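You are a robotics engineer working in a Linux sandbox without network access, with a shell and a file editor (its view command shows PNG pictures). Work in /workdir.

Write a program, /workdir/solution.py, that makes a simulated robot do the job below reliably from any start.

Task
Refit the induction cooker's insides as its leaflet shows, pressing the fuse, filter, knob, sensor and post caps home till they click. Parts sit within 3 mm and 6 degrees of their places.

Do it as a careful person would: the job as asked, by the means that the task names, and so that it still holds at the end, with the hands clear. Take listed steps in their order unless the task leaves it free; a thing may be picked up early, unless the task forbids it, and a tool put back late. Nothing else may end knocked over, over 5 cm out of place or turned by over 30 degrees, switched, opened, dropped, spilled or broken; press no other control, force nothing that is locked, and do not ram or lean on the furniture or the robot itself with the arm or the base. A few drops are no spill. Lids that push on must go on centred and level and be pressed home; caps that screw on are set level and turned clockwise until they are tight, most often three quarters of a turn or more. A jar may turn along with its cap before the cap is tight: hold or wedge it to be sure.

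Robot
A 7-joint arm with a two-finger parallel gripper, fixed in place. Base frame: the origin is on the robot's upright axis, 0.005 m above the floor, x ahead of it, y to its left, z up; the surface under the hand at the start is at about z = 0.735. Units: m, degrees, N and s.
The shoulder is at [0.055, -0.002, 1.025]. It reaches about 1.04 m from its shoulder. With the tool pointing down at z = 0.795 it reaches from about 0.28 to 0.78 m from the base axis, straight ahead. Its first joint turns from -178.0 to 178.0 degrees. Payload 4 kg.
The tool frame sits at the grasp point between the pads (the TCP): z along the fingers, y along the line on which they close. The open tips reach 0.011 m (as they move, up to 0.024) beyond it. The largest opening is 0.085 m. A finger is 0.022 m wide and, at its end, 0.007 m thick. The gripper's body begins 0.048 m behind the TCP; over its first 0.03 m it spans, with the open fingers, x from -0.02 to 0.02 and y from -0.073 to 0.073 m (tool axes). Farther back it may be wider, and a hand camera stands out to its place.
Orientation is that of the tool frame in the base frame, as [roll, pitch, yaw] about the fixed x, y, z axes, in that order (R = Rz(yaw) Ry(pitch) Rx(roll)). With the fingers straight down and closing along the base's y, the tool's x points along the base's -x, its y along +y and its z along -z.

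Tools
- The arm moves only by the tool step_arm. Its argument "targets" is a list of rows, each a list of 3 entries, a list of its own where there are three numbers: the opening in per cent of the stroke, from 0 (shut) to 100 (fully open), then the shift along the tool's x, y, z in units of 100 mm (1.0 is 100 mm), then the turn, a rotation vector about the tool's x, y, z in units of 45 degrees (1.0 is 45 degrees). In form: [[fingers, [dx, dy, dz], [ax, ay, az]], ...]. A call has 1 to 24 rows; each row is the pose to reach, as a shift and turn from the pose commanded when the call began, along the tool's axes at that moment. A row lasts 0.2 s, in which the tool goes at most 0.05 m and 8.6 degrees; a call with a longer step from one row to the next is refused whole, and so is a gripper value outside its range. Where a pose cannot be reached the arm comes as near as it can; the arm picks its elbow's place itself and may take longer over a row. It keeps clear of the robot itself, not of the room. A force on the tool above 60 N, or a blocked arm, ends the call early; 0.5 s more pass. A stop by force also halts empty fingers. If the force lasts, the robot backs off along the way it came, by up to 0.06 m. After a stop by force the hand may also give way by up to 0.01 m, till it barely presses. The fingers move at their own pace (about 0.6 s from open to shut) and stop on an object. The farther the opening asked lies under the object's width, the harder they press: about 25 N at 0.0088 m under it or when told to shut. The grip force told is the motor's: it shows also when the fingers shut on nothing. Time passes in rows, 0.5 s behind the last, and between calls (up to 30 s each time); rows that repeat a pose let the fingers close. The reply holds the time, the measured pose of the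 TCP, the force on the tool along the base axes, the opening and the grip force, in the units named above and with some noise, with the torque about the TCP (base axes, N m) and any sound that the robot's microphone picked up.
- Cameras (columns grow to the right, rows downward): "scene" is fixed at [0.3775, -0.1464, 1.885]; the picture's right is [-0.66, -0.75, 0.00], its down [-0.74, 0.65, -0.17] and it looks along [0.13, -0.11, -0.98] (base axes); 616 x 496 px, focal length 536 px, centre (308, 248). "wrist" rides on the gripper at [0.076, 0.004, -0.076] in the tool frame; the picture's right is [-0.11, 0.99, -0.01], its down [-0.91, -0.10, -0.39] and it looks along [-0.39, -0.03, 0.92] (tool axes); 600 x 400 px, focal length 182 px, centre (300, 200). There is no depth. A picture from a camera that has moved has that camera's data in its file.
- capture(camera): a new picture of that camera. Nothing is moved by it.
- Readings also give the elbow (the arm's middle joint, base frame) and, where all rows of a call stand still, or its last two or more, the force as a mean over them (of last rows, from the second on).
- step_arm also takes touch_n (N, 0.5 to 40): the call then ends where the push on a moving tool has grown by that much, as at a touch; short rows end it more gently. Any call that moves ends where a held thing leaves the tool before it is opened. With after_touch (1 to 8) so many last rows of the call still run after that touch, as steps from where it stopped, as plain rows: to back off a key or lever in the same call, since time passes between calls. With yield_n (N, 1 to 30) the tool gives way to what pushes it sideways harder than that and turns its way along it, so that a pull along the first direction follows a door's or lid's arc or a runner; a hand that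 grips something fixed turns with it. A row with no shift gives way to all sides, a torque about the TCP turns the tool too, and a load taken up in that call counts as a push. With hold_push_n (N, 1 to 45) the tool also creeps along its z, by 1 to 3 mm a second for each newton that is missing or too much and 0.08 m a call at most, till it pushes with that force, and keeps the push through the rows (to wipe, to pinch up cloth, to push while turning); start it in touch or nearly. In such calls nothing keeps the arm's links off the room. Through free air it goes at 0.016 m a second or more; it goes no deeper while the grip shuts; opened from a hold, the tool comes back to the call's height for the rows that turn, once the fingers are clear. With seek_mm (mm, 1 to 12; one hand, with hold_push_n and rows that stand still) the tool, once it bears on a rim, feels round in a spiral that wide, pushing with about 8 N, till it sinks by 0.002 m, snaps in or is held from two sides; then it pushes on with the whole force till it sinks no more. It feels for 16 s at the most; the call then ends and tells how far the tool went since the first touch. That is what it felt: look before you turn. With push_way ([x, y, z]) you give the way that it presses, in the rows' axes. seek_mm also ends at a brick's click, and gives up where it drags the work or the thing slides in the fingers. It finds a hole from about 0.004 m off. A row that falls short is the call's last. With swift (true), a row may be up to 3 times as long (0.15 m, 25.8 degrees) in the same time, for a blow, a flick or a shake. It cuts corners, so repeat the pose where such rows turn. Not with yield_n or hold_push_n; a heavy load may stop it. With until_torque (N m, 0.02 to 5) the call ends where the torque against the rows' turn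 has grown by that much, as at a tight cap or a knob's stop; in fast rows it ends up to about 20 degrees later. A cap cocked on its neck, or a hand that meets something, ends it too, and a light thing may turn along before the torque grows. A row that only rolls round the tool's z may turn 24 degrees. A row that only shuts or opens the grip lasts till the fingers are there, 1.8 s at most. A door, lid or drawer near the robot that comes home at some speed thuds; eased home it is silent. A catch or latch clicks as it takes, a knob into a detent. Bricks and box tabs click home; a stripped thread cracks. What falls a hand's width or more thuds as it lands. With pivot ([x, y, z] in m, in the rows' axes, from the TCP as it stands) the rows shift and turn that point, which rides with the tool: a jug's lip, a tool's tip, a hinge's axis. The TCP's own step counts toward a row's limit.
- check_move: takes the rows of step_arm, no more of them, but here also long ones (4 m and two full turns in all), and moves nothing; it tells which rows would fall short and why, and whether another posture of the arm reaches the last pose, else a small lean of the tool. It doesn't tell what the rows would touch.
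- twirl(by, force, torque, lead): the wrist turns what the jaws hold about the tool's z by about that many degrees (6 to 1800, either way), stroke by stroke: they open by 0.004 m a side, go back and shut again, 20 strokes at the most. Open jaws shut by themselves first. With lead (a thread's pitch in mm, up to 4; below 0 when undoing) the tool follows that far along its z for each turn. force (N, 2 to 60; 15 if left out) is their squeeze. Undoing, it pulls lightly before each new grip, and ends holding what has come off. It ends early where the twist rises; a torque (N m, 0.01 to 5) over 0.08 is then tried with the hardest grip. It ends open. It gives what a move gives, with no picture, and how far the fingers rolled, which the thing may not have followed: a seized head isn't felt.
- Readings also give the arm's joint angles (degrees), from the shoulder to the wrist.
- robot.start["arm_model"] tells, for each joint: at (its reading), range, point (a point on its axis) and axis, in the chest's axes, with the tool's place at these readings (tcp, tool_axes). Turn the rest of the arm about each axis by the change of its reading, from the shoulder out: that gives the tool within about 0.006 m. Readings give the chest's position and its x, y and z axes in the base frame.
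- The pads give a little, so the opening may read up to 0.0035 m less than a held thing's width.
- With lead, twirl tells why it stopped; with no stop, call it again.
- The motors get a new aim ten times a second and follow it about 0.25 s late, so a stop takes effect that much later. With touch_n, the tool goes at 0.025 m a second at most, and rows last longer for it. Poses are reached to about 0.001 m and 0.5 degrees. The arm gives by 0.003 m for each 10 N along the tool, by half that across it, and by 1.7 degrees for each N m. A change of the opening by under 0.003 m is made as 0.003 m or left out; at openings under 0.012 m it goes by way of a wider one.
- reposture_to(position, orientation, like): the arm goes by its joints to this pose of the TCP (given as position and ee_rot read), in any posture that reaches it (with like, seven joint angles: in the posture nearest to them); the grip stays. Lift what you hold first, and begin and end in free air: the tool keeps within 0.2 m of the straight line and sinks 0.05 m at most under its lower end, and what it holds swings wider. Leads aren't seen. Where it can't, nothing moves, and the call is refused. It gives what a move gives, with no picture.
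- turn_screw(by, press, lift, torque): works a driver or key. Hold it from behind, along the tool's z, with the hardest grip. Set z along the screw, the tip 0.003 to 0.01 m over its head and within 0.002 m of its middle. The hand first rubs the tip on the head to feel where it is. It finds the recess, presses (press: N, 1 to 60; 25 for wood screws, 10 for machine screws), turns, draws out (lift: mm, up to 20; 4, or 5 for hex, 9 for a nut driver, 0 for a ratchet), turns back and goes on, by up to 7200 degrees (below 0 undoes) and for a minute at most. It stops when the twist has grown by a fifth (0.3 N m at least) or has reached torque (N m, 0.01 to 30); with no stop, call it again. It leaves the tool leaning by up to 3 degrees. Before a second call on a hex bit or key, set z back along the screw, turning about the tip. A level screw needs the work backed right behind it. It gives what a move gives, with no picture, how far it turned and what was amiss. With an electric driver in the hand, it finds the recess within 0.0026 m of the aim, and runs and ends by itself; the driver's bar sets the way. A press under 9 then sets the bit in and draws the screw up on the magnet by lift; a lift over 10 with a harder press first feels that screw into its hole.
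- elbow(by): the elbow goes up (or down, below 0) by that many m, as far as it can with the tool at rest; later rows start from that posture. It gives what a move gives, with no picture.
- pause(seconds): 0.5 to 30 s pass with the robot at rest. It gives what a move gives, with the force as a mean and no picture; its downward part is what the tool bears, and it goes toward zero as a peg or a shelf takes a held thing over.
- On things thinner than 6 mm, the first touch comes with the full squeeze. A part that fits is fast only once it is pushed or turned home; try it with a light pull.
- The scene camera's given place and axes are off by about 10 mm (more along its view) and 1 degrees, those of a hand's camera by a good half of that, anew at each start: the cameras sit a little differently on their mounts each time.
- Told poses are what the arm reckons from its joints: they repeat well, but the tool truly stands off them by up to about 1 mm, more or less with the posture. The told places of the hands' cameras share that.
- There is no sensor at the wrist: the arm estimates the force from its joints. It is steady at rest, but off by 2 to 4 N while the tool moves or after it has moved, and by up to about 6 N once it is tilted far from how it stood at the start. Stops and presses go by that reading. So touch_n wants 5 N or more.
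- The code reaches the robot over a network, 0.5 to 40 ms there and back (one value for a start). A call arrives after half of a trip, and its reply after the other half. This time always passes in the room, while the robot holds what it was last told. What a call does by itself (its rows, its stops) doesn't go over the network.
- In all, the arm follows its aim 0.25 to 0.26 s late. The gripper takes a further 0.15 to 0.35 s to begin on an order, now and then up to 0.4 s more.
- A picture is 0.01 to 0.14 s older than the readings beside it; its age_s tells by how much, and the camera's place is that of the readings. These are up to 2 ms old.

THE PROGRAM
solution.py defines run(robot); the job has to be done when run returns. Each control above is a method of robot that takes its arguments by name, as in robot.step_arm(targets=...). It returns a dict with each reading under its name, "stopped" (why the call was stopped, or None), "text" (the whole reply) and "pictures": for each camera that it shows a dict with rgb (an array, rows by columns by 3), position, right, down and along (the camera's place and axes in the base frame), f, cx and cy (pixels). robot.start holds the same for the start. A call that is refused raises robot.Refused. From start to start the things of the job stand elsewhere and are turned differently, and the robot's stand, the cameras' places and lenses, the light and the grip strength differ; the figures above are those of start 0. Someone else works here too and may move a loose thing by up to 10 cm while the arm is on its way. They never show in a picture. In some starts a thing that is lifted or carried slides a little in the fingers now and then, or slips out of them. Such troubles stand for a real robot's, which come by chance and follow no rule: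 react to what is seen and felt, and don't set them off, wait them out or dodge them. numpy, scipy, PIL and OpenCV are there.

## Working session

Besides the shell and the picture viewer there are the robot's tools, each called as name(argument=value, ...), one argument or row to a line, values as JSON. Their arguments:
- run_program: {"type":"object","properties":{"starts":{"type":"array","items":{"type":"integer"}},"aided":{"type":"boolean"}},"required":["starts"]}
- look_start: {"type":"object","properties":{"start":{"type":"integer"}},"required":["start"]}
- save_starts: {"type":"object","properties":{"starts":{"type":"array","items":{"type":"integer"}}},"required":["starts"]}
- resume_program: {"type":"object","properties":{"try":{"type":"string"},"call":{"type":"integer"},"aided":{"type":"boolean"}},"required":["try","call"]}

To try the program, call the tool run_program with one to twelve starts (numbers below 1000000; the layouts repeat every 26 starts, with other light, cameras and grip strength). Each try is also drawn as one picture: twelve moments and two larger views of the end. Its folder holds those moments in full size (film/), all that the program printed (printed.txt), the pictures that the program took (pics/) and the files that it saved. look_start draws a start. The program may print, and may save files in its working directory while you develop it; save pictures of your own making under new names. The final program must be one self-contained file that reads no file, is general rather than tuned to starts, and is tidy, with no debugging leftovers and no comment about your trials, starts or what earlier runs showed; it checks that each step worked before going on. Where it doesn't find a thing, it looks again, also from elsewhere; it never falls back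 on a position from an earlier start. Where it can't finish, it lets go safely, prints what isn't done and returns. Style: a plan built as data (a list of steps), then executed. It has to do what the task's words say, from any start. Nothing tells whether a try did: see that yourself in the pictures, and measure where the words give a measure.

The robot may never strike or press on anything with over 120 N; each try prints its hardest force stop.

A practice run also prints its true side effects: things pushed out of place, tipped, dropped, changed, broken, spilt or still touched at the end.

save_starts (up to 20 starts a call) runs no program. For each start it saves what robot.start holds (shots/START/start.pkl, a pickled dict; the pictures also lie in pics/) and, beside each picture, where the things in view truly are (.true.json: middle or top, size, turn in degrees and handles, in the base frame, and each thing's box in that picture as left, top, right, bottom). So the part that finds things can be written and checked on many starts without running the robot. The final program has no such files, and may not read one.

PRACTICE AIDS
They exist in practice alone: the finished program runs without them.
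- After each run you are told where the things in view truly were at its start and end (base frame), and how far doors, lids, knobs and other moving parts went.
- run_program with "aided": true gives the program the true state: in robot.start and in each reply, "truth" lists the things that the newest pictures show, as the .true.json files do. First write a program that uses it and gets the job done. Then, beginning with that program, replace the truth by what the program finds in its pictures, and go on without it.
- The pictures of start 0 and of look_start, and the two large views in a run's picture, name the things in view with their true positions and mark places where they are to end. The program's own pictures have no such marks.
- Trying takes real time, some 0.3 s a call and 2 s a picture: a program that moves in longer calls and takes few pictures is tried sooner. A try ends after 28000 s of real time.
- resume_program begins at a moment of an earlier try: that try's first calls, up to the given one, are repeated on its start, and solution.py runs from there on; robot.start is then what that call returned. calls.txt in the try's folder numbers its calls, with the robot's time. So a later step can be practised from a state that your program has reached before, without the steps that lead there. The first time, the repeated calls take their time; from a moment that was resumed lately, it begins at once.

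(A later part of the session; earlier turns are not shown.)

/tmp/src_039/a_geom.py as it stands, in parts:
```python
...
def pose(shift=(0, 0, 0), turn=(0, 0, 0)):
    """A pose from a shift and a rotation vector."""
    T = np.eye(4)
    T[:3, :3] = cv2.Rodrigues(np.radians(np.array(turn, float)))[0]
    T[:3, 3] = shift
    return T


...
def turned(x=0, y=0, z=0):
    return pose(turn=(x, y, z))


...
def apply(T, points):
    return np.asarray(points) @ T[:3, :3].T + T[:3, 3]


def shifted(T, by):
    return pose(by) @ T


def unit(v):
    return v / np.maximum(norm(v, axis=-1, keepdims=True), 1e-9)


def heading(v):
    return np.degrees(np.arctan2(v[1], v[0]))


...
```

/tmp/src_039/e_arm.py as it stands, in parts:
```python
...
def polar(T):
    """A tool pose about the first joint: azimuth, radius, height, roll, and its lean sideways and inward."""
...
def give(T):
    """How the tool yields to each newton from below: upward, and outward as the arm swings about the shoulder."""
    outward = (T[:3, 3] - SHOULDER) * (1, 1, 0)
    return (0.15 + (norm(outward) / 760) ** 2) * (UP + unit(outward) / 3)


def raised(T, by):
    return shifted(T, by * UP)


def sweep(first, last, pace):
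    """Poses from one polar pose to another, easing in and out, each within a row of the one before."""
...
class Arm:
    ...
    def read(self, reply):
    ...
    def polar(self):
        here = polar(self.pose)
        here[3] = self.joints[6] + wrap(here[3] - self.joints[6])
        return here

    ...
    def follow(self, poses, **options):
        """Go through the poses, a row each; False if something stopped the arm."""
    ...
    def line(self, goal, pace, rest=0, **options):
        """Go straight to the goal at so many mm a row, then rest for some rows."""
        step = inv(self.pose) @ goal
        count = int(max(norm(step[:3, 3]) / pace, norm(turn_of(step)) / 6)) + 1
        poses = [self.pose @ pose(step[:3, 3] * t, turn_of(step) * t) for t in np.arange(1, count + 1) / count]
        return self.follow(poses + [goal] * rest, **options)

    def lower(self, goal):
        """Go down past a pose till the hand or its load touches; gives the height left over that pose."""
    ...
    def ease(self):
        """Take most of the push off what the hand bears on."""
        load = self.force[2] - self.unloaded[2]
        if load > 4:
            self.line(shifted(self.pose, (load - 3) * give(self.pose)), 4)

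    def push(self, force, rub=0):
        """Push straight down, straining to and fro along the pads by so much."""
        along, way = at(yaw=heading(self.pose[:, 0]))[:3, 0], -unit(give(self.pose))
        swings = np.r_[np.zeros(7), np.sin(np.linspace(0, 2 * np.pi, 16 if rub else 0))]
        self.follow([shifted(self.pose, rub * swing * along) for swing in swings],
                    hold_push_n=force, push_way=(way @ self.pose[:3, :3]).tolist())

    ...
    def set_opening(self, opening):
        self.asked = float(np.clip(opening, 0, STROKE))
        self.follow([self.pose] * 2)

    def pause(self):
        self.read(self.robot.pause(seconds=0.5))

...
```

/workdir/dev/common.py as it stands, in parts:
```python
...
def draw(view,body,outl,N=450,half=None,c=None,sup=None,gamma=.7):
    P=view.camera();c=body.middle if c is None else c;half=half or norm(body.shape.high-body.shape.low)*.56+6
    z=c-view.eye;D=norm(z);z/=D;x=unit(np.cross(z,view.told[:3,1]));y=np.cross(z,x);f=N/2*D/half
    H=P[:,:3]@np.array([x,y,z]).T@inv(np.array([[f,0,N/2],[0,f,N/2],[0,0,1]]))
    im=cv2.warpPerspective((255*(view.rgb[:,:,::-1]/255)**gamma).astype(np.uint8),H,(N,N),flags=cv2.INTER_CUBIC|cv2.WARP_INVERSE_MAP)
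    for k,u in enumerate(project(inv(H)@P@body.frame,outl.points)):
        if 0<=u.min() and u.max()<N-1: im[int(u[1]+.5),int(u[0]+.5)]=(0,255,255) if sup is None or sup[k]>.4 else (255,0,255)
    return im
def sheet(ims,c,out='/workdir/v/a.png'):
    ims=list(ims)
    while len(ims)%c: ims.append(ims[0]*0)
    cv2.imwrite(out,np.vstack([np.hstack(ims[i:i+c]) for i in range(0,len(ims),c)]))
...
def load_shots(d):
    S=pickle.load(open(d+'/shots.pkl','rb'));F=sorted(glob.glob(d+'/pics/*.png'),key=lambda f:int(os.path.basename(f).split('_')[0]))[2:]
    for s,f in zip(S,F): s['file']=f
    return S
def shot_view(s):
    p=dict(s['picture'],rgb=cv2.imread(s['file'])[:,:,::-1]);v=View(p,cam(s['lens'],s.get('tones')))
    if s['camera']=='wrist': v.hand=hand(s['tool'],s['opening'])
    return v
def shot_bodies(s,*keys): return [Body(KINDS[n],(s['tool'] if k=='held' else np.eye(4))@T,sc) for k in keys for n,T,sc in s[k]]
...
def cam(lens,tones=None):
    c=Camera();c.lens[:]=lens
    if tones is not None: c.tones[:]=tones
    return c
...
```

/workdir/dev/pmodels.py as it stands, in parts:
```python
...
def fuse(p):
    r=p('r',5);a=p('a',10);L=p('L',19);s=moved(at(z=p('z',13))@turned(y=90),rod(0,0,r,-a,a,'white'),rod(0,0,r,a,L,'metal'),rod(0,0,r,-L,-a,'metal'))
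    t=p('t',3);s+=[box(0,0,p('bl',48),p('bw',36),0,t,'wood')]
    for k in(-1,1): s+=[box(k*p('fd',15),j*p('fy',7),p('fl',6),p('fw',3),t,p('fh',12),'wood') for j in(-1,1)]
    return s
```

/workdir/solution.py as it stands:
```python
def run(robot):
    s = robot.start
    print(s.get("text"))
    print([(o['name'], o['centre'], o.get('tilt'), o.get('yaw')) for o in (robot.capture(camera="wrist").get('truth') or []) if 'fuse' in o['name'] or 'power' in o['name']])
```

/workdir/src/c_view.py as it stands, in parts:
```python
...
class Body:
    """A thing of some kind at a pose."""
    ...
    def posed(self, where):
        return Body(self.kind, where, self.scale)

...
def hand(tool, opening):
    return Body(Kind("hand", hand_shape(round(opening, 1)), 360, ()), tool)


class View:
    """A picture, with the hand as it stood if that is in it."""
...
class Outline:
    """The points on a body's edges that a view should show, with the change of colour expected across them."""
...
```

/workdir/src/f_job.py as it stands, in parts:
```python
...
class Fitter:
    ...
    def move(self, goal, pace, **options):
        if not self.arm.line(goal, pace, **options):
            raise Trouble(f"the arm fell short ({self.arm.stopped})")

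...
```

resume_program(
  try="042_start14314",
  call=122,
  aided=true,
)

```text
start 14314: the program ran to its end; ended at 216 s after 1 calls; force stops 0; side effects: wc fuse is still touched; picture: runs/045_start14314/film.png
truly, at the start (base frame, m): cooker chassis middle [0.475, -0.413, 0.766], turned -137.0 degrees; power board middle [0.788, -0.347, 0.751], turned 113.0 degrees; heat sink middle [0.606, -0.287, 0.749], turned 27.0 degrees; cooling fan middle [0.672, -0.178, 0.746], turned -108.0 degrees; display board middle [0.505, -0.135, 0.746], turned -109.0 degrees; induction coil middle [0.259, -0.671, 0.746], turned -122.0 degrees; blue sleeve middle [0.124, -0.546, 0.751], turned 154.0 degrees; blue sleeve middle [0.395, -0.716, 0.751], turned -51.0 degrees; blue sleeve middle [0.545, -0.227, 0.751], turned 67.0 degrees; ceramic fuse middle [0.371, -0.229, 0.75], turned -23.0 degrees; mains filter middle [0.294, -0.311, 0.749], turned 30.0 degrees; red dial knob middle [0.62, -0.086, 0.744], turned -26.0 degrees; heat sensor middle [0.278, -0.495, 0.746], turned -7.0 degrees; green post cap middle [0.133, -0.481, 0.744], turned -173.0 degrees; green post cap middle [0.077, -0.597, 0.744], turned -36.0 degrees; green post cap middle [0.2, -0.556, 0.744], turned -161.0 degrees
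truly, at the end (base frame, m): cooker chassis middle [0.475, -0.413, 0.766], turned -137.0 degrees; power board middle [0.533, -0.476, 0.764], turned -137.0 degrees; heat sink middle [0.578, -0.455, 0.765], turned 43.0 degrees; cooling fan middle [0.672, -0.178, 0.746], turned -108.0 degrees; display board middle [0.505, -0.135, 0.746], turned -109.0 degrees; induction coil middle [0.259, -0.671, 0.746], turned -122.0 degrees; blue sleeve middle [0.124, -0.546, 0.751], turned 154.0 degrees; blue sleeve middle [0.395, -0.716, 0.751], turned -51.0 degrees; ceramic fuse middle [0.48, -0.504, 0.764], turned 43.0 degrees; mains filter middle [0.294, -0.311, 0.749], turned 30.0 degrees; red dial knob middle [0.62, -0.086, 0.744], turned -26.0 degrees; heat sensor middle [0.278, -0.495, 0.746], turned -7.0 degrees; green post cap middle [0.133, -0.481, 0.744], turned -173.0 degrees; green post cap middle [0.077, -0.597, 0.744], turned -36.0 degrees; green post cap middle [0.2, -0.556, 0.744], turned -161.0 degrees; cooker leaflet middle [0.646, -0.661, 0.866], turned -140.0 degrees
time_s: 215.9
position: [0.4818, -0.4959, 0.7866]
ee_rot: [167.1, 29.7, 36.2]
wrist_force: [-0.9, -0.5, 16.4]
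mean force: [-1.18, -0.34, 12.37]
moment: [-0.03, -0.05, 0.14]
gripper_width: 0.0093
finger_force: 39.3
joint angles: [-43.7, 61.2, -18.3, 67.2, 55.9, 63.6, 43.4]
elbow: [0.3219, -0.258, 1.2291]
joints allow a turn about the tool's z of: [280.0, -130.0]
chest position: [-0.0002, 0.0003, 1.0247]
chest axes: [[1.0, 0.0, 0.0003], [0.0, 1.0, -0.0003], [-0.0003, 0.0003, 1.0]]
[('power board', [0.533, -0.476, 0.764], 0, -137.0), ('ceramic fuse', [0.48, -0.504, 0.764], 13, 43.0)]
```

```bash
cd /workdir && cat src/*.py > /tmp/base.py && cat >> /tmp/base.py <<'E'
np.set_printoptions(precision=2, suppress=True, linewidth=200)
def note(*a): pass
_read = Arm.read
def _r(self, reply): self.reply = reply; _read(self, reply)
Arm.read = _r
def tell(arm, what):
    r = arm.reply
    t = [(o['name'][:7], o['centre'], o.get('tilt'), o.get('yaw')) for o in (arm.robot.capture(camera="wrist").get('truth') or []) if 'ceramic' in o['name'] or 'power' in o['name']]
    print(what, r['position'], r['ee_rot'], r['wrist_force'], r['moment'], r.get('heard'), t, file=open('log.txt', 'a'))
E
cp /tmp/base.py solution.py; cat >> solution.py <<'E'
def run(robot):
    arm = Arm(robot); arm.asked = 0; arm.unloaded = np.zeros(3)
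    for f in (33, 39, 45):
        arm.push(f); tell(arm, f)
        if arm.clicked: break
    else:
        arm.push(30, rub=4); tell(arm, 'rub')
E
```

```text
(no output)
```

resume_program(
  try="042_start14314",
  call=123,
  aided=true,
)

```text
start 14314: the program ran to its end; ended at 229 s after 8 calls; force stops 0; side effects: wc fuse is still touched; picture: runs/046_start14314/film.png
truly, at the start (base frame, m): cooker chassis middle [0.475, -0.413, 0.766], turned -137.0 degrees; power board middle [0.788, -0.347, 0.751], turned 113.0 degrees; heat sink middle [0.606, -0.287, 0.749], turned 27.0 degrees; cooling fan middle [0.672, -0.178, 0.746], turned -108.0 degrees; display board middle [0.505, -0.135, 0.746], turned -109.0 degrees; induction coil middle [0.259, -0.671, 0.746], turned -122.0 degrees; blue sleeve middle [0.124, -0.546, 0.751], turned 154.0 degrees; blue sleeve middle [0.395, -0.716, 0.751], turned -51.0 degrees; blue sleeve middle [0.545, -0.227, 0.751], turned 67.0 degrees; ceramic fuse middle [0.371, -0.229, 0.75], turned -23.0 degrees; mains filter middle [0.294, -0.311, 0.749], turned 30.0 degrees; red dial knob middle [0.62, -0.086, 0.744], turned -26.0 degrees; heat sensor middle [0.278, -0.495, 0.746], turned -7.0 degrees; green post cap middle [0.133, -0.481, 0.744], turned -173.0 degrees; green post cap middle [0.077, -0.597, 0.744], turned -36.0 degrees; green post cap middle [0.2, -0.556, 0.744], turned -161.0 degrees
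truly, at the end (base frame, m): cooker chassis middle [0.475, -0.413, 0.766], turned -137.0 degrees; power board middle [0.533, -0.476, 0.764], turned -137.0 degrees; heat sink middle [0.579, -0.454, 0.765], turned 43.0 degrees; cooling fan middle [0.672, -0.178, 0.746], turned -108.0 degrees; display board middle [0.505, -0.135, 0.746], turned -109.0 degrees; induction coil middle [0.259, -0.671, 0.746], turned -122.0 degrees; blue sleeve middle [0.124, -0.546, 0.751], turned 154.0 degrees; blue sleeve middle [0.395, -0.716, 0.751], turned -51.0 degrees; ceramic fuse middle [0.48, -0.503, 0.764], turned 42.0 degrees; mains filter middle [0.294, -0.311, 0.749], turned 30.0 degrees; red dial knob middle [0.62, -0.086, 0.744], turned -26.0 degrees; heat sensor middle [0.278, -0.495, 0.746], turned -7.0 degrees; green post cap middle [0.133, -0.481, 0.744], turned -173.0 degrees; green post cap middle [0.077, -0.597, 0.744], turned -36.0 degrees; green post cap middle [0.2, -0.556, 0.744], turned -161.0 degrees; cooker leaflet middle [0.646, -0.661, 0.866], turned -140.0 degrees
```

```bash
cd /workdir && cat runs/046_start14314/log.txt; cp /tmp/base.py solution.py; cat >> solution.py <<'E'
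def run(robot):
    arm = Arm(robot); arm.asked = 0; arm.unloaded = np.zeros(3)
    arm.ease(); tell(arm, 'eased')
    arm.pause(); tell(arm, 'pause')
    arm.set_opening(19); tell(arm, 'open')
    arm.line(raised(arm.pose, 28), 6); tell(arm, 'up')
    arm.set_opening(0)
    arm.lower(raised(arm.pose, -21)); tell(arm, 'down')
    for f in (10, 16, 26, 33, 39, 45):
        arm.push(f); tell(arm, f)
        if arm.clicked: break
E
```

```text
33 [0.4818, -0.4956, 0.7842] [165.5, 29.9, 35.6] [0.5, -2.9, 33.1] [-0.27, 0.01, 0.22] None [('power b', [0.533, -0.476, 0.764], 0, -137.0), ('ceramic', [0.48, -0.504, 0.764], 14, 42.0)]
39 [0.482, -0.4954, 0.7834] [164.8, 30.1, 35.3] [1.2, -4.1, 40.3] [-0.46, 0.02, 0.3] None [('power b', [0.533, -0.476, 0.764], 0, -137.0), ('ceramic', [0.48, -0.504, 0.764], 13, 42.0)]
45 [0.4825, -0.495, 0.7828] [164.4, 30.2, 35.2] [-2.4, 1.6, 2.8] [-0.05, 0.07, 0.16] None [('power b', [0.533, -0.476, 0.764], 0, -137.0), ('ceramic', [0.48, -0.503, 0.764], 13, 42.0)]
rub [0.4823, -0.4946, 0.7825] [162.2, 30.7, 34.3] [-2.8, 3.6, 33.7] [-0.18, 0.09, 0.19] None [('power b', [0.533, -0.476, 0.764], 0, -137.0), ('ceramic', [0.48, -0.503, 0.764], 15, 42.0)]
```

resume_program(
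  try="042_start14314",
  call=123,
  aided=true,
)

```text
start 14314: the program ran to its end; ended at 244 s after 25 calls; force stops 0; side effects: wc fuse is still touched; picture: runs/047_start14314/film.png
truly, at the start (base frame, m): cooker chassis middle [0.475, -0.413, 0.766], turned -137.0 degrees; power board middle [0.788, -0.347, 0.751], turned 113.0 degrees; heat sink middle [0.606, -0.287, 0.749], turned 27.0 degrees; cooling fan middle [0.672, -0.178, 0.746], turned -108.0 degrees; display board middle [0.505, -0.135, 0.746], turned -109.0 degrees; induction coil middle [0.259, -0.671, 0.746], turned -122.0 degrees; blue sleeve middle [0.124, -0.546, 0.751], turned 154.0 degrees; blue sleeve middle [0.395, -0.716, 0.751], turned -51.0 degrees; blue sleeve middle [0.545, -0.227, 0.751], turned 67.0 degrees; ceramic fuse middle [0.371, -0.229, 0.75], turned -23.0 degrees; mains filter middle [0.294, -0.311, 0.749], turned 30.0 degrees; red dial knob middle [0.62, -0.086, 0.744], turned -26.0 degrees; heat sensor middle [0.278, -0.495, 0.746], turned -7.0 degrees; green post cap middle [0.133, -0.481, 0.744], turned -173.0 degrees; green post cap middle [0.077, -0.597, 0.744], turned -36.0 degrees; green post cap middle [0.2, -0.556, 0.744], turned -161.0 degrees
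truly, at the end (base frame, m): cooker chassis middle [0.475, -0.413, 0.766], turned -137.0 degrees; power board middle [0.533, -0.476, 0.764], turned -137.0 degrees; heat sink middle [0.578, -0.455, 0.765], turned 43.0 degrees; cooling fan middle [0.672, -0.178, 0.746], turned -108.0 degrees; display board middle [0.505, -0.135, 0.746], turned -109.0 degrees; induction coil middle [0.259, -0.671, 0.746], turned -122.0 degrees; blue sleeve middle [0.124, -0.546, 0.751], turned 154.0 degrees; blue sleeve middle [0.395, -0.716, 0.751], turned -51.0 degrees; ceramic fuse middle [0.48, -0.504, 0.764], turned 43.0 degrees; mains filter middle [0.294, -0.311, 0.749], turned 30.0 degrees; red dial knob middle [0.62, -0.086, 0.744], turned -26.0 degrees; heat sensor middle [0.278, -0.495, 0.746], turned -7.0 degrees; green post cap middle [0.133, -0.481, 0.744], turned -173.0 degrees; green post cap middle [0.077, -0.597, 0.744], turned -36.0 degrees; green post cap middle [0.2, -0.556, 0.744], turned -161.0 degrees; cooker leaflet middle [0.646, -0.661, 0.866], turned -140.0 degrees
```

```bash
cd /workdir && cat runs/047_start14314/log.txt
```

```text
eased [0.4819, -0.4961, 0.7865] [168.1, 29.6, 36.8] [-1.8, -0.7, 1.9] [0.0, 0.02, 0.11] None [('power b', [0.533, -0.476, 0.764], 0, -137.0), ('ceramic', [0.48, -0.504, 0.764], 12, 43.0)]
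pause [0.4819, -0.4961, 0.7865] [168.1, 29.6, 36.8] [-1.5, -1.4, 2.4] [0.0, -0.01, 0.1] None [('power b', [0.533, -0.476, 0.764], 0, -137.0), ('ceramic', [0.48, -0.504, 0.764], 12, 43.0)]
open [0.482, -0.4962, 0.7855] [168.2, 29.6, 36.8] [-0.7, -1.0, -0.4] [0.02, -0.06, 0.14] None [('power b', [0.533, -0.476, 0.764], 0, -137.0), ('ceramic', [0.48, -0.504, 0.764], 12, 43.0)]
up [0.4821, -0.4958, 0.8135] [168.1, 29.5, 36.8] [-0.6, -0.5, -0.1] [-0.03, -0.06, 0.13] None [('power b', [0.533, -0.476, 0.764], 0, -137.0), ('ceramic', [0.48, -0.504, 0.764], 12, 43.0)]
down [0.4817, -0.4962, 0.7939] [168.1, 29.5, 36.8] [-1.2, -0.9, 0.8] [-0.02, -0.17, -0.02] None [('power b', [0.533, -0.476, 0.764], 0, -137.0), ('ceramic', [0.48, -0.504, 0.764], 12, 43.0)]
10 [0.4814, -0.496, 0.7935] [167.5, 29.4, 36.4] [-0.7, -1.5, 10.6] [-0.09, -0.14, -0.02] None [('power b', [0.533, -0.476, 0.764], 0, -137.0), ('ceramic', [0.48, -0.504, 0.764], 12, 43.0)]
16 [0.4813, -0.4958, 0.7934] [167.1, 29.4, 36.2] [-1.3, -0.6, 17.1] [-0.04, -0.13, -0.04] None [('power b', [0.533, -0.476, 0.764], 0, -137.0), ('ceramic', [0.48, -0.504, 0.764], 12, 43.0)]
26 [0.4811, -0.4958, 0.7931] [166.3, 29.5, 35.8] [-1.3, -1.1, 28.0] [-0.09, -0.15, -0.04] None [('power b', [0.533, -0.476, 0.764], 0, -137.0), ('ceramic', [0.48, -0.504, 0.764], 13, 43.0)]
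33 [0.481, -0.4955, 0.793] [165.7, 29.6, 35.4] [-1.1, -1.6, 35.3] [-0.13, -0.16, 0.0] None [('power b', [0.533, -0.476, 0.764], 0, -137.0), ('ceramic', [0.48, -0.504, 0.764], 13, 43.0)]
39 [0.4808, -0.4953, 0.7929] [165.2, 29.5, 35.2] [-0.5, -1.5, 41.4] [-0.18, -0.18, -0.02] None [('power b', [0.533, -0.476, 0.764], 0, -137.0), ('ceramic', [0.48, -0.504, 0.764], 13, 43.0)]
45 [0.4817, -0.4942, 0.7933] [164.7, 29.6, 34.9] [-1.9, 1.6, 3.7] [0.11, -0.14, 0.03] None [('power b', [0.533, -0.476, 0.764], 0, -137.0), ('ceramic', [0.48, -0.504, 0.764], 14, 43.0)]
```

```bash
cd /workdir && cp /tmp/base.py solution.py; cat >> solution.py <<'E'
def run(robot):
    arm = Arm(robot); arm.asked = 0; arm.unloaded = np.zeros(3)
    tell(arm, 'start')
    arm.ease(); tell(arm, 'eased')
    for f, rub in ((7, 4), (16, 0), (7, 7), (16, 0), (12, 10), (16, 0), (26, 0)):
        arm.ease(); arm.push(f, rub); tell(arm, (f, rub))
        if arm.clicked: break
E
```

```text
(no output)
```

resume_program(
  try="042_start14314",
  call=123,
  aided=true,
)

```text
start 14314: the program ran to its end; ended at 250 s after 23 calls; force stops 0; side effects: wc fuse is still touched; picture: runs/048_start14314/film.png
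truly, at the start (base frame, m): cooker chassis middle [0.475, -0.413, 0.766], turned -137.0 degrees; power board middle [0.788, -0.347, 0.751], turned 113.0 degrees; heat sink middle [0.606, -0.287, 0.749], turned 27.0 degrees; cooling fan middle [0.672, -0.178, 0.746], turned -108.0 degrees; display board middle [0.505, -0.135, 0.746], turned -109.0 degrees; induction coil middle [0.259, -0.671, 0.746], turned -122.0 degrees; blue sleeve middle [0.124, -0.546, 0.751], turned 154.0 degrees; blue sleeve middle [0.395, -0.716, 0.751], turned -51.0 degrees; blue sleeve middle [0.545, -0.227, 0.751], turned 67.0 degrees; ceramic fuse middle [0.371, -0.229, 0.75], turned -23.0 degrees; mains filter middle [0.294, -0.311, 0.749], turned 30.0 degrees; red dial knob middle [0.62, -0.086, 0.744], turned -26.0 degrees; heat sensor middle [0.278, -0.495, 0.746], turned -7.0 degrees; green post cap middle [0.133, -0.481, 0.744], turned -173.0 degrees; green post cap middle [0.077, -0.597, 0.744], turned -36.0 degrees; green post cap middle [0.2, -0.556, 0.744], turned -161.0 degrees
truly, at the end (base frame, m): cooker chassis middle [0.475, -0.413, 0.766], turned -137.0 degrees; power board middle [0.533, -0.476, 0.764], turned -137.0 degrees; heat sink middle [0.578, -0.455, 0.765], turned 43.0 degrees; cooling fan middle [0.672, -0.178, 0.746], turned -108.0 degrees; display board middle [0.505, -0.135, 0.746], turned -109.0 degrees; induction coil middle [0.259, -0.671, 0.746], turned -122.0 degrees; blue sleeve middle [0.124, -0.546, 0.751], turned 154.0 degrees; blue sleeve middle [0.395, -0.716, 0.751], turned -51.0 degrees; ceramic fuse middle [0.48, -0.504, 0.764], turned 43.0 degrees; mains filter middle [0.294, -0.311, 0.749], turned 30.0 degrees; red dial knob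 middle [0.62, -0.086, 0.744], turned -26.0 degrees; heat sensor middle [0.278, -0.495, 0.746], turned -7.0 degrees; green post cap middle [0.133, -0.481, 0.744], turned -173.0 degrees; green post cap middle [0.077, -0.597, 0.744], turned -36.0 degrees; green post cap middle [0.2, -0.556, 0.744], turned -161.0 degrees; cooker leaflet middle [0.646, -0.661, 0.866], turned -140.0 degrees
```

resume_program(
  try="042_start14314",
  call=121,
  aided=true,
)

```text
start 14314: the program ran to its end; ended at 244 s after 22 calls; force stops 0; side effects: wc fuse is still touched; picture: runs/049_start14314/film.png
truly, at the start (base frame, m): cooker chassis middle [0.475, -0.413, 0.766], turned -137.0 degrees; power board middle [0.788, -0.347, 0.751], turned 113.0 degrees; heat sink middle [0.606, -0.287, 0.749], turned 27.0 degrees; cooling fan middle [0.672, -0.178, 0.746], turned -108.0 degrees; display board middle [0.505, -0.135, 0.746], turned -109.0 degrees; induction coil middle [0.259, -0.671, 0.746], turned -122.0 degrees; blue sleeve middle [0.124, -0.546, 0.751], turned 154.0 degrees; blue sleeve middle [0.395, -0.716, 0.751], turned -51.0 degrees; blue sleeve middle [0.545, -0.227, 0.751], turned 67.0 degrees; ceramic fuse middle [0.371, -0.229, 0.75], turned -23.0 degrees; mains filter middle [0.294, -0.311, 0.749], turned 30.0 degrees; red dial knob middle [0.62, -0.086, 0.744], turned -26.0 degrees; heat sensor middle [0.278, -0.495, 0.746], turned -7.0 degrees; green post cap middle [0.133, -0.481, 0.744], turned -173.0 degrees; green post cap middle [0.077, -0.597, 0.744], turned -36.0 degrees; green post cap middle [0.2, -0.556, 0.744], turned -161.0 degrees
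truly, at the end (base frame, m): cooker chassis middle [0.475, -0.413, 0.766], turned -137.0 degrees; power board middle [0.533, -0.476, 0.764], turned -137.0 degrees; heat sink middle [0.578, -0.455, 0.765], turned 43.0 degrees; cooling fan middle [0.672, -0.178, 0.746], turned -108.0 degrees; display board middle [0.505, -0.135, 0.746], turned -109.0 degrees; induction coil middle [0.259, -0.671, 0.746], turned -122.0 degrees; blue sleeve middle [0.124, -0.546, 0.751], turned 154.0 degrees; blue sleeve middle [0.395, -0.716, 0.751], turned -51.0 degrees; ceramic fuse middle [0.48, -0.504, 0.764], turned 42.0 degrees; mains filter middle [0.294, -0.311, 0.749], turned 30.0 degrees; red dial knob middle [0.62, -0.086, 0.744], turned -26.0 degrees; heat sensor middle [0.278, -0.495, 0.746], turned -7.0 degrees; green post cap middle [0.133, -0.481, 0.744], turned -173.0 degrees; green post cap middle [0.077, -0.597, 0.744], turned -36.0 degrees; green post cap middle [0.2, -0.556, 0.744], turned -161.0 degrees; cooker leaflet middle [0.646, -0.661, 0.866], turned -140.0 degrees
```

```bash
cd /workdir && cat runs/048_start14314/log.txt; echo; cat runs/049_start14314/log.txt
```

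```text
start [0.4816, -0.4956, 0.7865] [166.3, 29.6, 35.8] [-1.2, -0.6, 27.2] [-0.06, -0.06, 0.14] None [('power b', [0.533, -0.476, 0.764], 0, -137.0), ('ceramic', [0.48, -0.504, 0.764], 14, 43.0)]
eased [0.4821, -0.4962, 0.7867] [168.2, 29.6, 36.8] [-1.1, -0.7, 2.6] [0.0, -0.01, 0.09] None [('power b', [0.533, -0.476, 0.764], 0, -137.0), ('ceramic', [0.48, -0.504, 0.764], 12, 43.0)]
(7, 4) [0.4817, -0.4962, 0.7866] [167.9, 29.4, 36.7] [-1.4, -0.1, 7.3] [0.12, -0.15, 0.15] None [('power b', [0.532, -0.476, 0.764], 0, -137.0), ('ceramic', [0.48, -0.504, 0.764], 12, 43.0)]
(16, 0) [0.4816, -0.4959, 0.7866] [167.2, 29.5, 36.3] [-0.9, -1.1, 17.4] [0.03, -0.13, 0.11] None [('power b', [0.532, -0.476, 0.764], 0, -137.0), ('ceramic', [0.48, -0.504, 0.764], 13, 42.0)]
(7, 7) [0.4817, -0.4962, 0.7866] [167.9, 29.4, 36.7] [-2.0, 0.2, 7.9] [0.07, -0.15, 0.18] None [('power b', [0.532, -0.476, 0.764], 0, -137.0), ('ceramic', [0.48, -0.504, 0.764], 12, 42.0)]
(16, 0) [0.4816, -0.4959, 0.7865] [167.3, 29.5, 36.4] [-2.8, 0.0, 16.8] [0.03, -0.15, 0.17] None [('power b', [0.532, -0.476, 0.764], 0, -137.0), ('ceramic', [0.48, -0.504, 0.764], 13, 42.0)]
(12, 10) [0.4818, -0.4961, 0.7864] [167.5, 29.5, 36.5] [-2.4, 0.2, 13.3] [0.01, -0.09, 0.11] None [('power b', [0.532, -0.476, 0.764], 0, -137.0), ('ceramic', [0.48, -0.504, 0.764], 13, 42.0)]
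(16, 0) [0.4818, -0.496, 0.7864] [167.3, 29.5, 36.3] [-2.0, 1.1, 17.0] [-0.09, -0.01, 0.08] None [('power b', [0.532, -0.476, 0.764], 0, -137.0), ('ceramic', [0.48, -0.504, 0.764], 13, 42.0)]
(26, 0) [0.4817, -0.4957, 0.7862] [166.5, 29.6, 35.9] [-0.8, -0.1, 26.4] [-0.12, -0.01, 0.1] None [('power b', [0.533, -0.476, 0.764], 0, -137.0), ('ceramic', [0.48, -0.504, 0.764], 13, 43.0)]

start [0.4817, -0.4966, 0.7896] [168.4, 29.5, 36.9] [-2.5, 0.0, 0.8] [0.21, -0.02, 0.18] None [('power b', [0.533, -0.476, 0.764], 0, -137.0), ('ceramic', [0.48, -0.504, 0.766], 11, 43.0)]
eased [0.4817, -0.4966, 0.7896] [168.4, 29.5, 36.9] [-2.5, 0.0, 0.8] [0.21, -0.02, 0.18] None [('power b', [0.533, -0.476, 0.764], 0, -137.0), ('ceramic', [0.48, -0.504, 0.766], 11, 43.0)]
(7, 4) [0.4816, -0.4963, 0.7891] [167.8, 29.6, 36.6] [-2.0, 1.1, 8.0] [0.11, 0.06, 0.17] None [('power b', [0.533, -0.476, 0.764], 0, -137.0), ('ceramic', [0.48, -0.504, 0.766], 11, 43.0)]
(16, 0) [0.482, -0.4958, 0.7864] [167.1, 29.7, 36.3] [-0.3, -1.6, 15.9] [0.1, -0.05, 0.28] None [('power b', [0.533, -0.476, 0.764], 0, -137.0), ('ceramic', [0.48, -0.504, 0.764], 13, 43.0)]
(7, 7) [0.4817, -0.4961, 0.7865] [168.0, 29.3, 36.8] [-1.2, -0.8, 6.9] [0.28, -0.15, 0.32] None [('power b', [0.532, -0.476, 0.764], 0, -137.0), ('ceramic', [0.48, -0.504, 0.764], 13, 42.0)]
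(16, 0) [0.4816, -0.4958, 0.7864] [167.3, 29.5, 36.4] [-2.3, -0.6, 17.1] [0.21, -0.12, 0.31] None [('power b', [0.532, -0.476, 0.764], 0, -137.0), ('ceramic', [0.48, -0.504, 0.764], 13, 42.0)]
(12, 10) [0.4816, -0.4959, 0.7863] [167.4, 29.4, 36.4] [-1.2, -1.1, 13.0] [0.04, 0.01, 0.23] None [('power b', [0.532, -0.476, 0.764], 0, -137.0), ('ceramic', [0.48, -0.504, 0.764], 13, 42.0)]
(16, 0) [0.4816, -0.4958, 0.7863] [167.3, 29.5, 36.3] [-2.3, 0.9, 17.4] [-0.02, 0.04, 0.26] None [('power b', [0.532, -0.476, 0.764], 0, -137.0), ('ceramic', [0.48, -0.504, 0.764], 13, 42.0)]
(26, 0) [0.4819, -0.4956, 0.7861] [166.5, 29.7, 35.9] [-2.5, 1.4, 27.8] [-0.19, 0.02, 0.29] None [('power b', [0.533, -0.476, 0.764], 0, -137.0), ('ceramic', [0.48, -0.504, 0.764], 13, 42.0)]
```

```bash
cd /workdir && cp /tmp/base.py solution.py; cat >> solution.py <<'E'
import pickle
def run(robot):
    arm = Arm(robot); arm.asked = 0; arm.unloaded = np.zeros(3)
    arm.ease(); arm.set_opening(19); arm.line(raised(arm.pose, 90), 10); arm.asked = 85
    F = np.array([480, -504, 764.]); S = []
    for yaw, lean, back, up in ((133, 0, 76, 45), (133, 0, 20, 45), (133, -20, -10, 60), (-47, 0, 140, 60), (-47, 25, 130, 60), (-47, 0, 76, 45)):
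        goal = at(*F + up * UP, yaw) @ at(-back) @ turned(x=180) @ turned(y=lean)
        if yaw > 0: continue
        arm.follow(sweep(arm.polar, polar(raised(goal, 40)), 40)); arm.line(goal, 10); arm.pause()
        r = robot.capture(camera='wrist'); S.append((r['pictures']['wrist'], arm.pose, arm.opening, r.get('truth')))
        arm.line(raised(goal, 40), 10)
    pickle.dump(S, open('S.pkl', 'wb'))
E
```

```text
(no output)
```

resume_program(
  try="042_start14314",
  call=123,
  aided=true,
)

```text
start 14314: the program ran to its end; ended at 242 s after 18 calls; force stops 0; side effects: none; picture: runs/050_start14314/film.png
truly, at the start (base frame, m): cooker chassis middle [0.475, -0.413, 0.766], turned -137.0 degrees; power board middle [0.788, -0.347, 0.751], turned 113.0 degrees; heat sink middle [0.606, -0.287, 0.749], turned 27.0 degrees; cooling fan middle [0.672, -0.178, 0.746], turned -108.0 degrees; display board middle [0.505, -0.135, 0.746], turned -109.0 degrees; induction coil middle [0.259, -0.671, 0.746], turned -122.0 degrees; blue sleeve middle [0.124, -0.546, 0.751], turned 154.0 degrees; blue sleeve middle [0.395, -0.716, 0.751], turned -51.0 degrees; blue sleeve middle [0.545, -0.227, 0.751], turned 67.0 degrees; ceramic fuse middle [0.371, -0.229, 0.75], turned -23.0 degrees; mains filter middle [0.294, -0.311, 0.749], turned 30.0 degrees; red dial knob middle [0.62, -0.086, 0.744], turned -26.0 degrees; heat sensor middle [0.278, -0.495, 0.746], turned -7.0 degrees; green post cap middle [0.133, -0.481, 0.744], turned -173.0 degrees; green post cap middle [0.077, -0.597, 0.744], turned -36.0 degrees; green post cap middle [0.2, -0.556, 0.744], turned -161.0 degrees
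truly, at the end (base frame, m): cooker chassis middle [0.475, -0.413, 0.766], turned -137.0 degrees; power board middle [0.533, -0.476, 0.764], turned -137.0 degrees; heat sink middle [0.578, -0.455, 0.765], turned 43.0 degrees; cooling fan middle [0.672, -0.178, 0.746], turned -108.0 degrees; display board middle [0.505, -0.135, 0.746], turned -109.0 degrees; induction coil middle [0.259, -0.671, 0.746], turned -122.0 degrees; blue sleeve middle [0.124, -0.546, 0.751], turned 154.0 degrees; blue sleeve middle [0.395, -0.716, 0.751], turned -51.0 degrees; blue sleeve middle [0.545, -0.227, 0.751], turned 67.0 degrees; ceramic fuse middle [0.48, -0.504, 0.764], turned 43.0 degrees; mains filter middle [0.294, -0.311, 0.749], turned 30.0 degrees; red dial knob middle [0.62, -0.086, 0.744], turned -26.0 degrees; heat sensor middle [0.278, -0.495, 0.746], turned -7.0 degrees; green post cap middle [0.133, -0.481, 0.744], turned -173.0 degrees; green post cap middle [0.077, -0.597, 0.744], turned -36.0 degrees; green post cap middle [0.2, -0.556, 0.744], turned -161.0 degrees
```

```bash
cd /workdir && export OMP_NUM_THREADS=1 && cat > dev/fu4.py <<'E'
exec(open('/workdir/dev/common.py').read())
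S=pickle.load(open(sys.argv[1]+'/S.pkl','rb')); s=load_shots('runs/043_start14314')[-1]
C=cam(s['lens'],s['tones']); V=[View(p,C,hand(T,o)) for p,T,o,t in S]
B=shot_bodies(s,'cooker'); board=B[1]; k=board.scale
f=fit([board],V,(2,2,1,.5,.5,1),[B[0],B[2]]); board.pose=f.move@board.pose; print(f.support)
seat=board.pose@at(58*k,-16*k,11.2*k); fuse=Body(FUSE,seat@at(z=2),k)
f=fit([fuse],V,ASKEW,B); fuse.pose=f.move@fuse.pose; R=inv(seat)@fuse.pose; print(f.support,R[:3,3],np.degrees(R[:3,0]))
print([o for o in S[0][3] if 'ceramic' in o['name']])
class N: points=np.zeros((0,3))
sheet([draw(v,fuse,N,half=30) for v in V]+[draw(v,fuse,Outline(fuse,v,B),half=30) for v in V],3)
E
python3 dev/fu4.py runs/050_start14314
```

```text
0.4397320512559474
0.7307613390842441 [ 1.25 -0.02  2.12] [56.85 -0.41  7.1 ]
[{'name': 'ceramic fuse', 'centre': [0.48, -0.504, 0.764], 'size': [0.037, 0.009, 0.009], 'yaw': 43.0, 'tilt': 12, 'foot_top_z': [0.757, 0.772]}]
```

View /workdir/v/a.png

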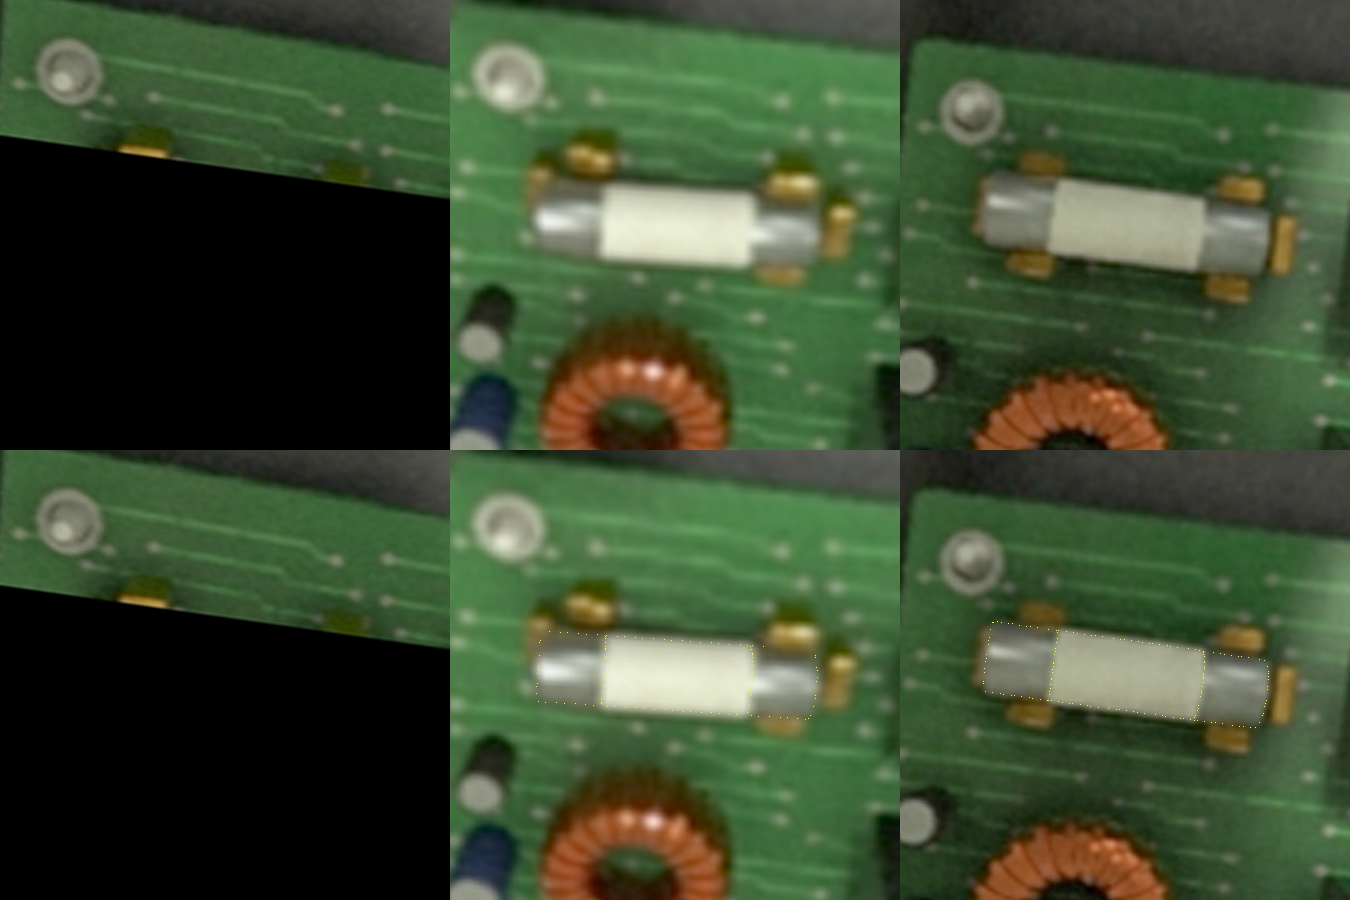

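```bash
cd /workdir && sed -i "s/if 'ceramic' in o\['name'\] or 'power' in o\['name'\]/if 'ceramic' in o['name'] or 'power' in o['name'] or 'chassis' in o['name']/; s/o\['name'\]\[:7\], //" /tmp/base.py && cp /tmp/base.py solution.py; cat >> solution.py <<'E'
def run(robot):
    arm = Arm(robot); arm.asked = 0; arm.unloaded = np.zeros(3)
    arm.ease(); tell(arm, 'eased')
    along = at(yaw=43)[:3, 0]
    for f, d in ((5, 3), (5, 3), (5, 3), (5, 3), (5, 3), (5, 3), (16, 0), (26, 0)):
        way = -unit(give(arm.pose))
        arm.follow([shifted(arm.pose, d * along)] * 6, hold_push_n=f, push_way=(way @ arm.pose[:3, :3]).tolist()); tell(arm, (f, d))
        if arm.clicked: break
E
```

```text
(no output)
```

resume_program(
  try="042_start14314",
  call=123,
  aided=true,
)

```text
start 14314: the program ran to its end; ended at 234 s after 18 calls; force stops 0; side effects: wc fuse is still touched; picture: runs/051_start14314/film.png
truly, at the start (base frame, m): cooker chassis middle [0.475, -0.413, 0.766], turned -137.0 degrees; power board middle [0.788, -0.347, 0.751], turned 113.0 degrees; heat sink middle [0.606, -0.287, 0.749], turned 27.0 degrees; cooling fan middle [0.672, -0.178, 0.746], turned -108.0 degrees; display board middle [0.505, -0.135, 0.746], turned -109.0 degrees; induction coil middle [0.259, -0.671, 0.746], turned -122.0 degrees; blue sleeve middle [0.124, -0.546, 0.751], turned 154.0 degrees; blue sleeve middle [0.395, -0.716, 0.751], turned -51.0 degrees; blue sleeve middle [0.545, -0.227, 0.751], turned 67.0 degrees; ceramic fuse middle [0.371, -0.229, 0.75], turned -23.0 degrees; mains filter middle [0.294, -0.311, 0.749], turned 30.0 degrees; red dial knob middle [0.62, -0.086, 0.744], turned -26.0 degrees; heat sensor middle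 [0.278, -0.495, 0.746], turned -7.0 degrees; green post cap middle [0.133, -0.481, 0.744], turned -173.0 degrees; green post cap middle [0.077, -0.597, 0.744], turned -36.0 degrees; green post cap middle [0.2, -0.556, 0.744], turned -161.0 degrees
truly, at the end (base frame, m): cooker chassis middle [0.477, -0.411, 0.766], turned -137.0 degrees; power board middle [0.535, -0.473, 0.764], turned -137.0 degrees; heat sink middle [0.581, -0.452, 0.765], turned 43.0 degrees; cooling fan middle [0.672, -0.178, 0.746], turned -108.0 degrees; display board middle [0.505, -0.135, 0.746], turned -109.0 degrees; induction coil middle [0.259, -0.671, 0.746], turned -122.0 degrees; blue sleeve middle [0.124, -0.546, 0.751], turned 154.0 degrees; blue sleeve middle [0.395, -0.716, 0.751], turned -51.0 degrees; ceramic fuse middle [0.484, -0.5, 0.762], turned 43.0 degrees; mains filter middle [0.294, -0.311, 0.749], turned 30.0 degrees; red dial knob middle [0.62, -0.086, 0.744], turned -26.0 degrees; heat sensor middle [0.278, -0.495, 0.746], turned -7.0 degrees; green post cap middle [0.133, -0.481, 0.744], turned -173.0 degrees; green post cap middle [0.077, -0.597, 0.744], turned -36.0 degrees; green post cap middle [0.2, -0.556, 0.744], turned -161.0 degrees; cooker leaflet middle [0.646, -0.661, 0.866], turned -140.0 degrees
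```

```bash
cd /workdir && cat runs/051_start14314/log.txt
```

```text
eased [0.4819, -0.4961, 0.7865] [168.1, 29.6, 36.8] [-1.8, -0.7, 1.9] [0.0, 0.02, 0.11] None [([0.475, -0.413, 0.766], 0, -137.0), ([0.533, -0.476, 0.764], 0, -137.0), ([0.48, -0.504, 0.764], 12, 43.0)]
(5, 3) [0.4826, -0.4954, 0.7863] [168.0, 29.7, 36.6] [-3.7, -2.0, 5.7] [0.03, 0.03, 0.1] None [([0.475, -0.413, 0.766], 0, -137.0), ([0.533, -0.476, 0.764], 0, -137.0), ([0.48, -0.503, 0.764], 12, 43.0)]
(5, 3) [0.4827, -0.4951, 0.7863] [168.0, 29.8, 36.5] [-6.0, -4.1, 5.6] [0.06, 0.09, 0.12] None [([0.475, -0.413, 0.766], 0, -137.0), ([0.533, -0.476, 0.764], 0, -137.0), ([0.48, -0.503, 0.764], 12, 42.0)]
(5, 3) [0.4828, -0.4949, 0.7863] [167.8, 30.1, 36.3] [-6.9, -7.1, 5.0] [-0.03, 0.13, 0.14] None [([0.475, -0.413, 0.766], 0, -137.0), ([0.533, -0.475, 0.764], 0, -137.0), ([0.48, -0.503, 0.764], 13, 42.0)]
(5, 3) [0.4843, -0.4937, 0.7863] [167.9, 30.2, 36.3] [-6.9, -7.1, 4.5] [-0.04, 0.18, 0.05] None [([0.475, -0.413, 0.766], 0, -137.0), ([0.533, -0.475, 0.764], 0, -137.0), ([0.482, -0.502, 0.764], 12, 42.0)]
(5, 3) [0.4844, -0.4937, 0.7863] [167.9, 30.4, 36.1] [-8.6, -9.4, 4.5] [-0.05, 0.2, 0.05] None [([0.475, -0.413, 0.766], 0, -137.0), ([0.533, -0.475, 0.764], 0, -137.0), ([0.482, -0.502, 0.764], 13, 42.0)]
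(5, 3) [0.4865, -0.4915, 0.7864] [167.9, 30.4, 36.1] [-9.6, -8.7, 4.6] [-0.13, 0.08, 0.02] None [([0.477, -0.411, 0.766], 0, -137.0), ([0.535, -0.473, 0.764], 0, -137.0), ([0.484, -0.499, 0.764], 12, 43.0)]
(16, 0) [0.4863, -0.4913, 0.7863] [167.0, 30.4, 35.6] [-9.3, -9.2, 15.7] [-0.17, 0.07, 0.03] None [([0.477, -0.411, 0.766], 0, -137.0), ([0.535, -0.473, 0.764], 0, -137.0), ([0.484, -0.499, 0.764], 13, 43.0)]
(26, 0) [0.4865, -0.491, 0.7841] [166.1, 30.5, 35.0] [-8.1, -9.0, 26.3] [-0.38, 0.18, -0.08] snap [([0.477, -0.411, 0.766], 0, -137.0), ([0.535, -0.473, 0.764], 0, -137.0), ([0.484, -0.5, 0.762], 12, 43.0)]
```

```bash
cd /workdir && export OMP_NUM_THREADS=1 && cat > dev/fu5.py <<'E'
exec(open('/workdir/dev/common.py').read())
S=load_shots('runs/043_start14314'); s=S[-1]
mount=inv(s['tool'])@shot_view(s).told; C=cam(s['lens'],s['tones'])
B=shot_bodies(s,'cooker'); k=B[1].scale; seat=B[1].pose@at(58*k,-16*k,11.2*k)
def view(f,o):
    j=json.load(open(f[:-4]+'.json')); j=j.get('camera_data',j)
    p=dict(s['picture'],**{n:j[n] for n in ('position','right','down','along')},rgb=cv2.imread(f)[:,:,::-1]); v=View(p,C); T=v.told@inv(mount); v.hand=hand(T,o); return v,T
print(json.load(open(S[-1]['file'][:-4]+'.json')).keys())
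fuse=[b for b in shot_bodies(S[-5],'loose') if b.kind is FUSE][0]
ims=[]
for name,F in (('good',[x['file'] for x in S[-7:-1]]),('bad',['runs/042_start14314/pics/%03d_wrist.png'%n for n in (120,124,127,130,136,139)])):
    for i,(f,o) in enumerate(zip(F,(39,19,19,9.3,9.3,9.3))):
        v,T=view(f,o); ref=fuse.pose if i<4 else seat
        ref=at(*ref[:3,3],heading(ref[:,0]))
        part=fuse.posed(fuse.pose if i<4 else T@S[-2]['held'][0][1])
        ft=fit([part],[v],(3,3,.01,.01,.01,1),[]); 
        print(name,f[-14:],'tip',apply(inv(ref)@T,(0,0,21)),'fuse seen',apply(inv(ref)@ft.move,part.middle),'in hand',apply(inv(T)@ft.move,part.middle),'%.2f'%ft.support)
        if i in (2,3,5): ims.append(draw(v,part,Outline(part,v,[]),half=28))
sheet(ims,3)
E
python3 dev/fu5.py; grep -E "^(118|119|120|121|122) " runs/043_start14314/joints.txt
```

```text
dict_keys(['position', 'right', 'down', 'along', 'f', 'cx', 'cy', 'age_s'])
good /121_wrist.png tip [-4.84 -0.12 66.84] fuse seen [-0.11  0.08 -0.  ] in hand [37.3  -0.16 76.67] 0.59
good /124_wrist.png tip [-5.06 -0.09 30.74] fuse seen [ 0.17 -0.06  0.  ] in hand [19.8  -0.02 45.08] 0.61
good /127_wrist.png tip [-4.85 -0.23  5.25] fuse seen [ 0.51  0.41 -0.  ] in hand [ 7.26 -0.67 22.89] 0.55
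good /130_wrist.png tip [-4.62 -0.24  4.85] fuse seen [-0.66 -0.65 -0.  ] in hand [ 5.85  0.38 23.24] 0.53
good /136_wrist.png tip [ 4.61 -1.58 57.85] fuse seen [ 0.29 -0.22 53.24] in hand [ 6.12  0.53 23.01] 0.55
good /139_wrist.png tip [ 4.77 -1.86 17.93] fuse seen [ 0.05 -0.47 13.3 ] in hand [ 6.49  0.55 22.8 ] 0.47
bad /120_wrist.png tip [-5.01  0.77 65.44] fuse seen [ 0.27  0.03 -0.  ] in hand [36.94  0.6  75.28] 0.57
bad /124_wrist.png tip [-5.05 -0.23 30.8 ] fuse seen [ 0.37 -0.04 -0.  ] in hand [20.11 -0.43 44.95] 0.63
bad /127_wrist.png tip [-4.23  0.05  4.49] fuse seen [ 0.54  0.23 -0.  ] in hand [ 6.37 -0.23 22.52] 0.59
bad /130_wrist.png tip [-4.18 -0.04  4.57] fuse seen [ 0.24 -0.43 -0.  ] in hand [ 6.12  0.35 22.76] 0.54
bad /136_wrist.png tip [ 4.3  -1.22 57.59] fuse seen [ 0.28 -0.15 52.94] in hand [ 5.87  0.23 23.09] 0.58
bad /139_wrist.png tip [ 4.57 -1.49 18.36] fuse seen [ 0.48 -0.26 13.7 ] in hand [ 5.96  0.41 23.08] 0.50
118 step_arm [-44.2, 61.2, -19.5, 65.4, 55.0, 65.7, 45.6] [0.4823, -0.496, 0.7937]
119 pause [-44.2, 61.1, -19.5, 65.5, 55.0, 65.7, 45.6] [0.4823, -0.4962, 0.7942]
120 step_arm [-44.0, 61.4, -19.0, 66.1, 55.3, 64.7, 44.9] [0.4819, -0.4955, 0.7879]
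121 pause [-44.1, 61.4, -19.0, 66.1, 55.3, 64.7, 44.9] [0.4819, -0.4956, 0.7879]
122 step_arm [-43.8, 61.1, -18.3, 67.7, 56.1, 63.0, 43.0] [0.4815, -0.4953, 0.7849]
```

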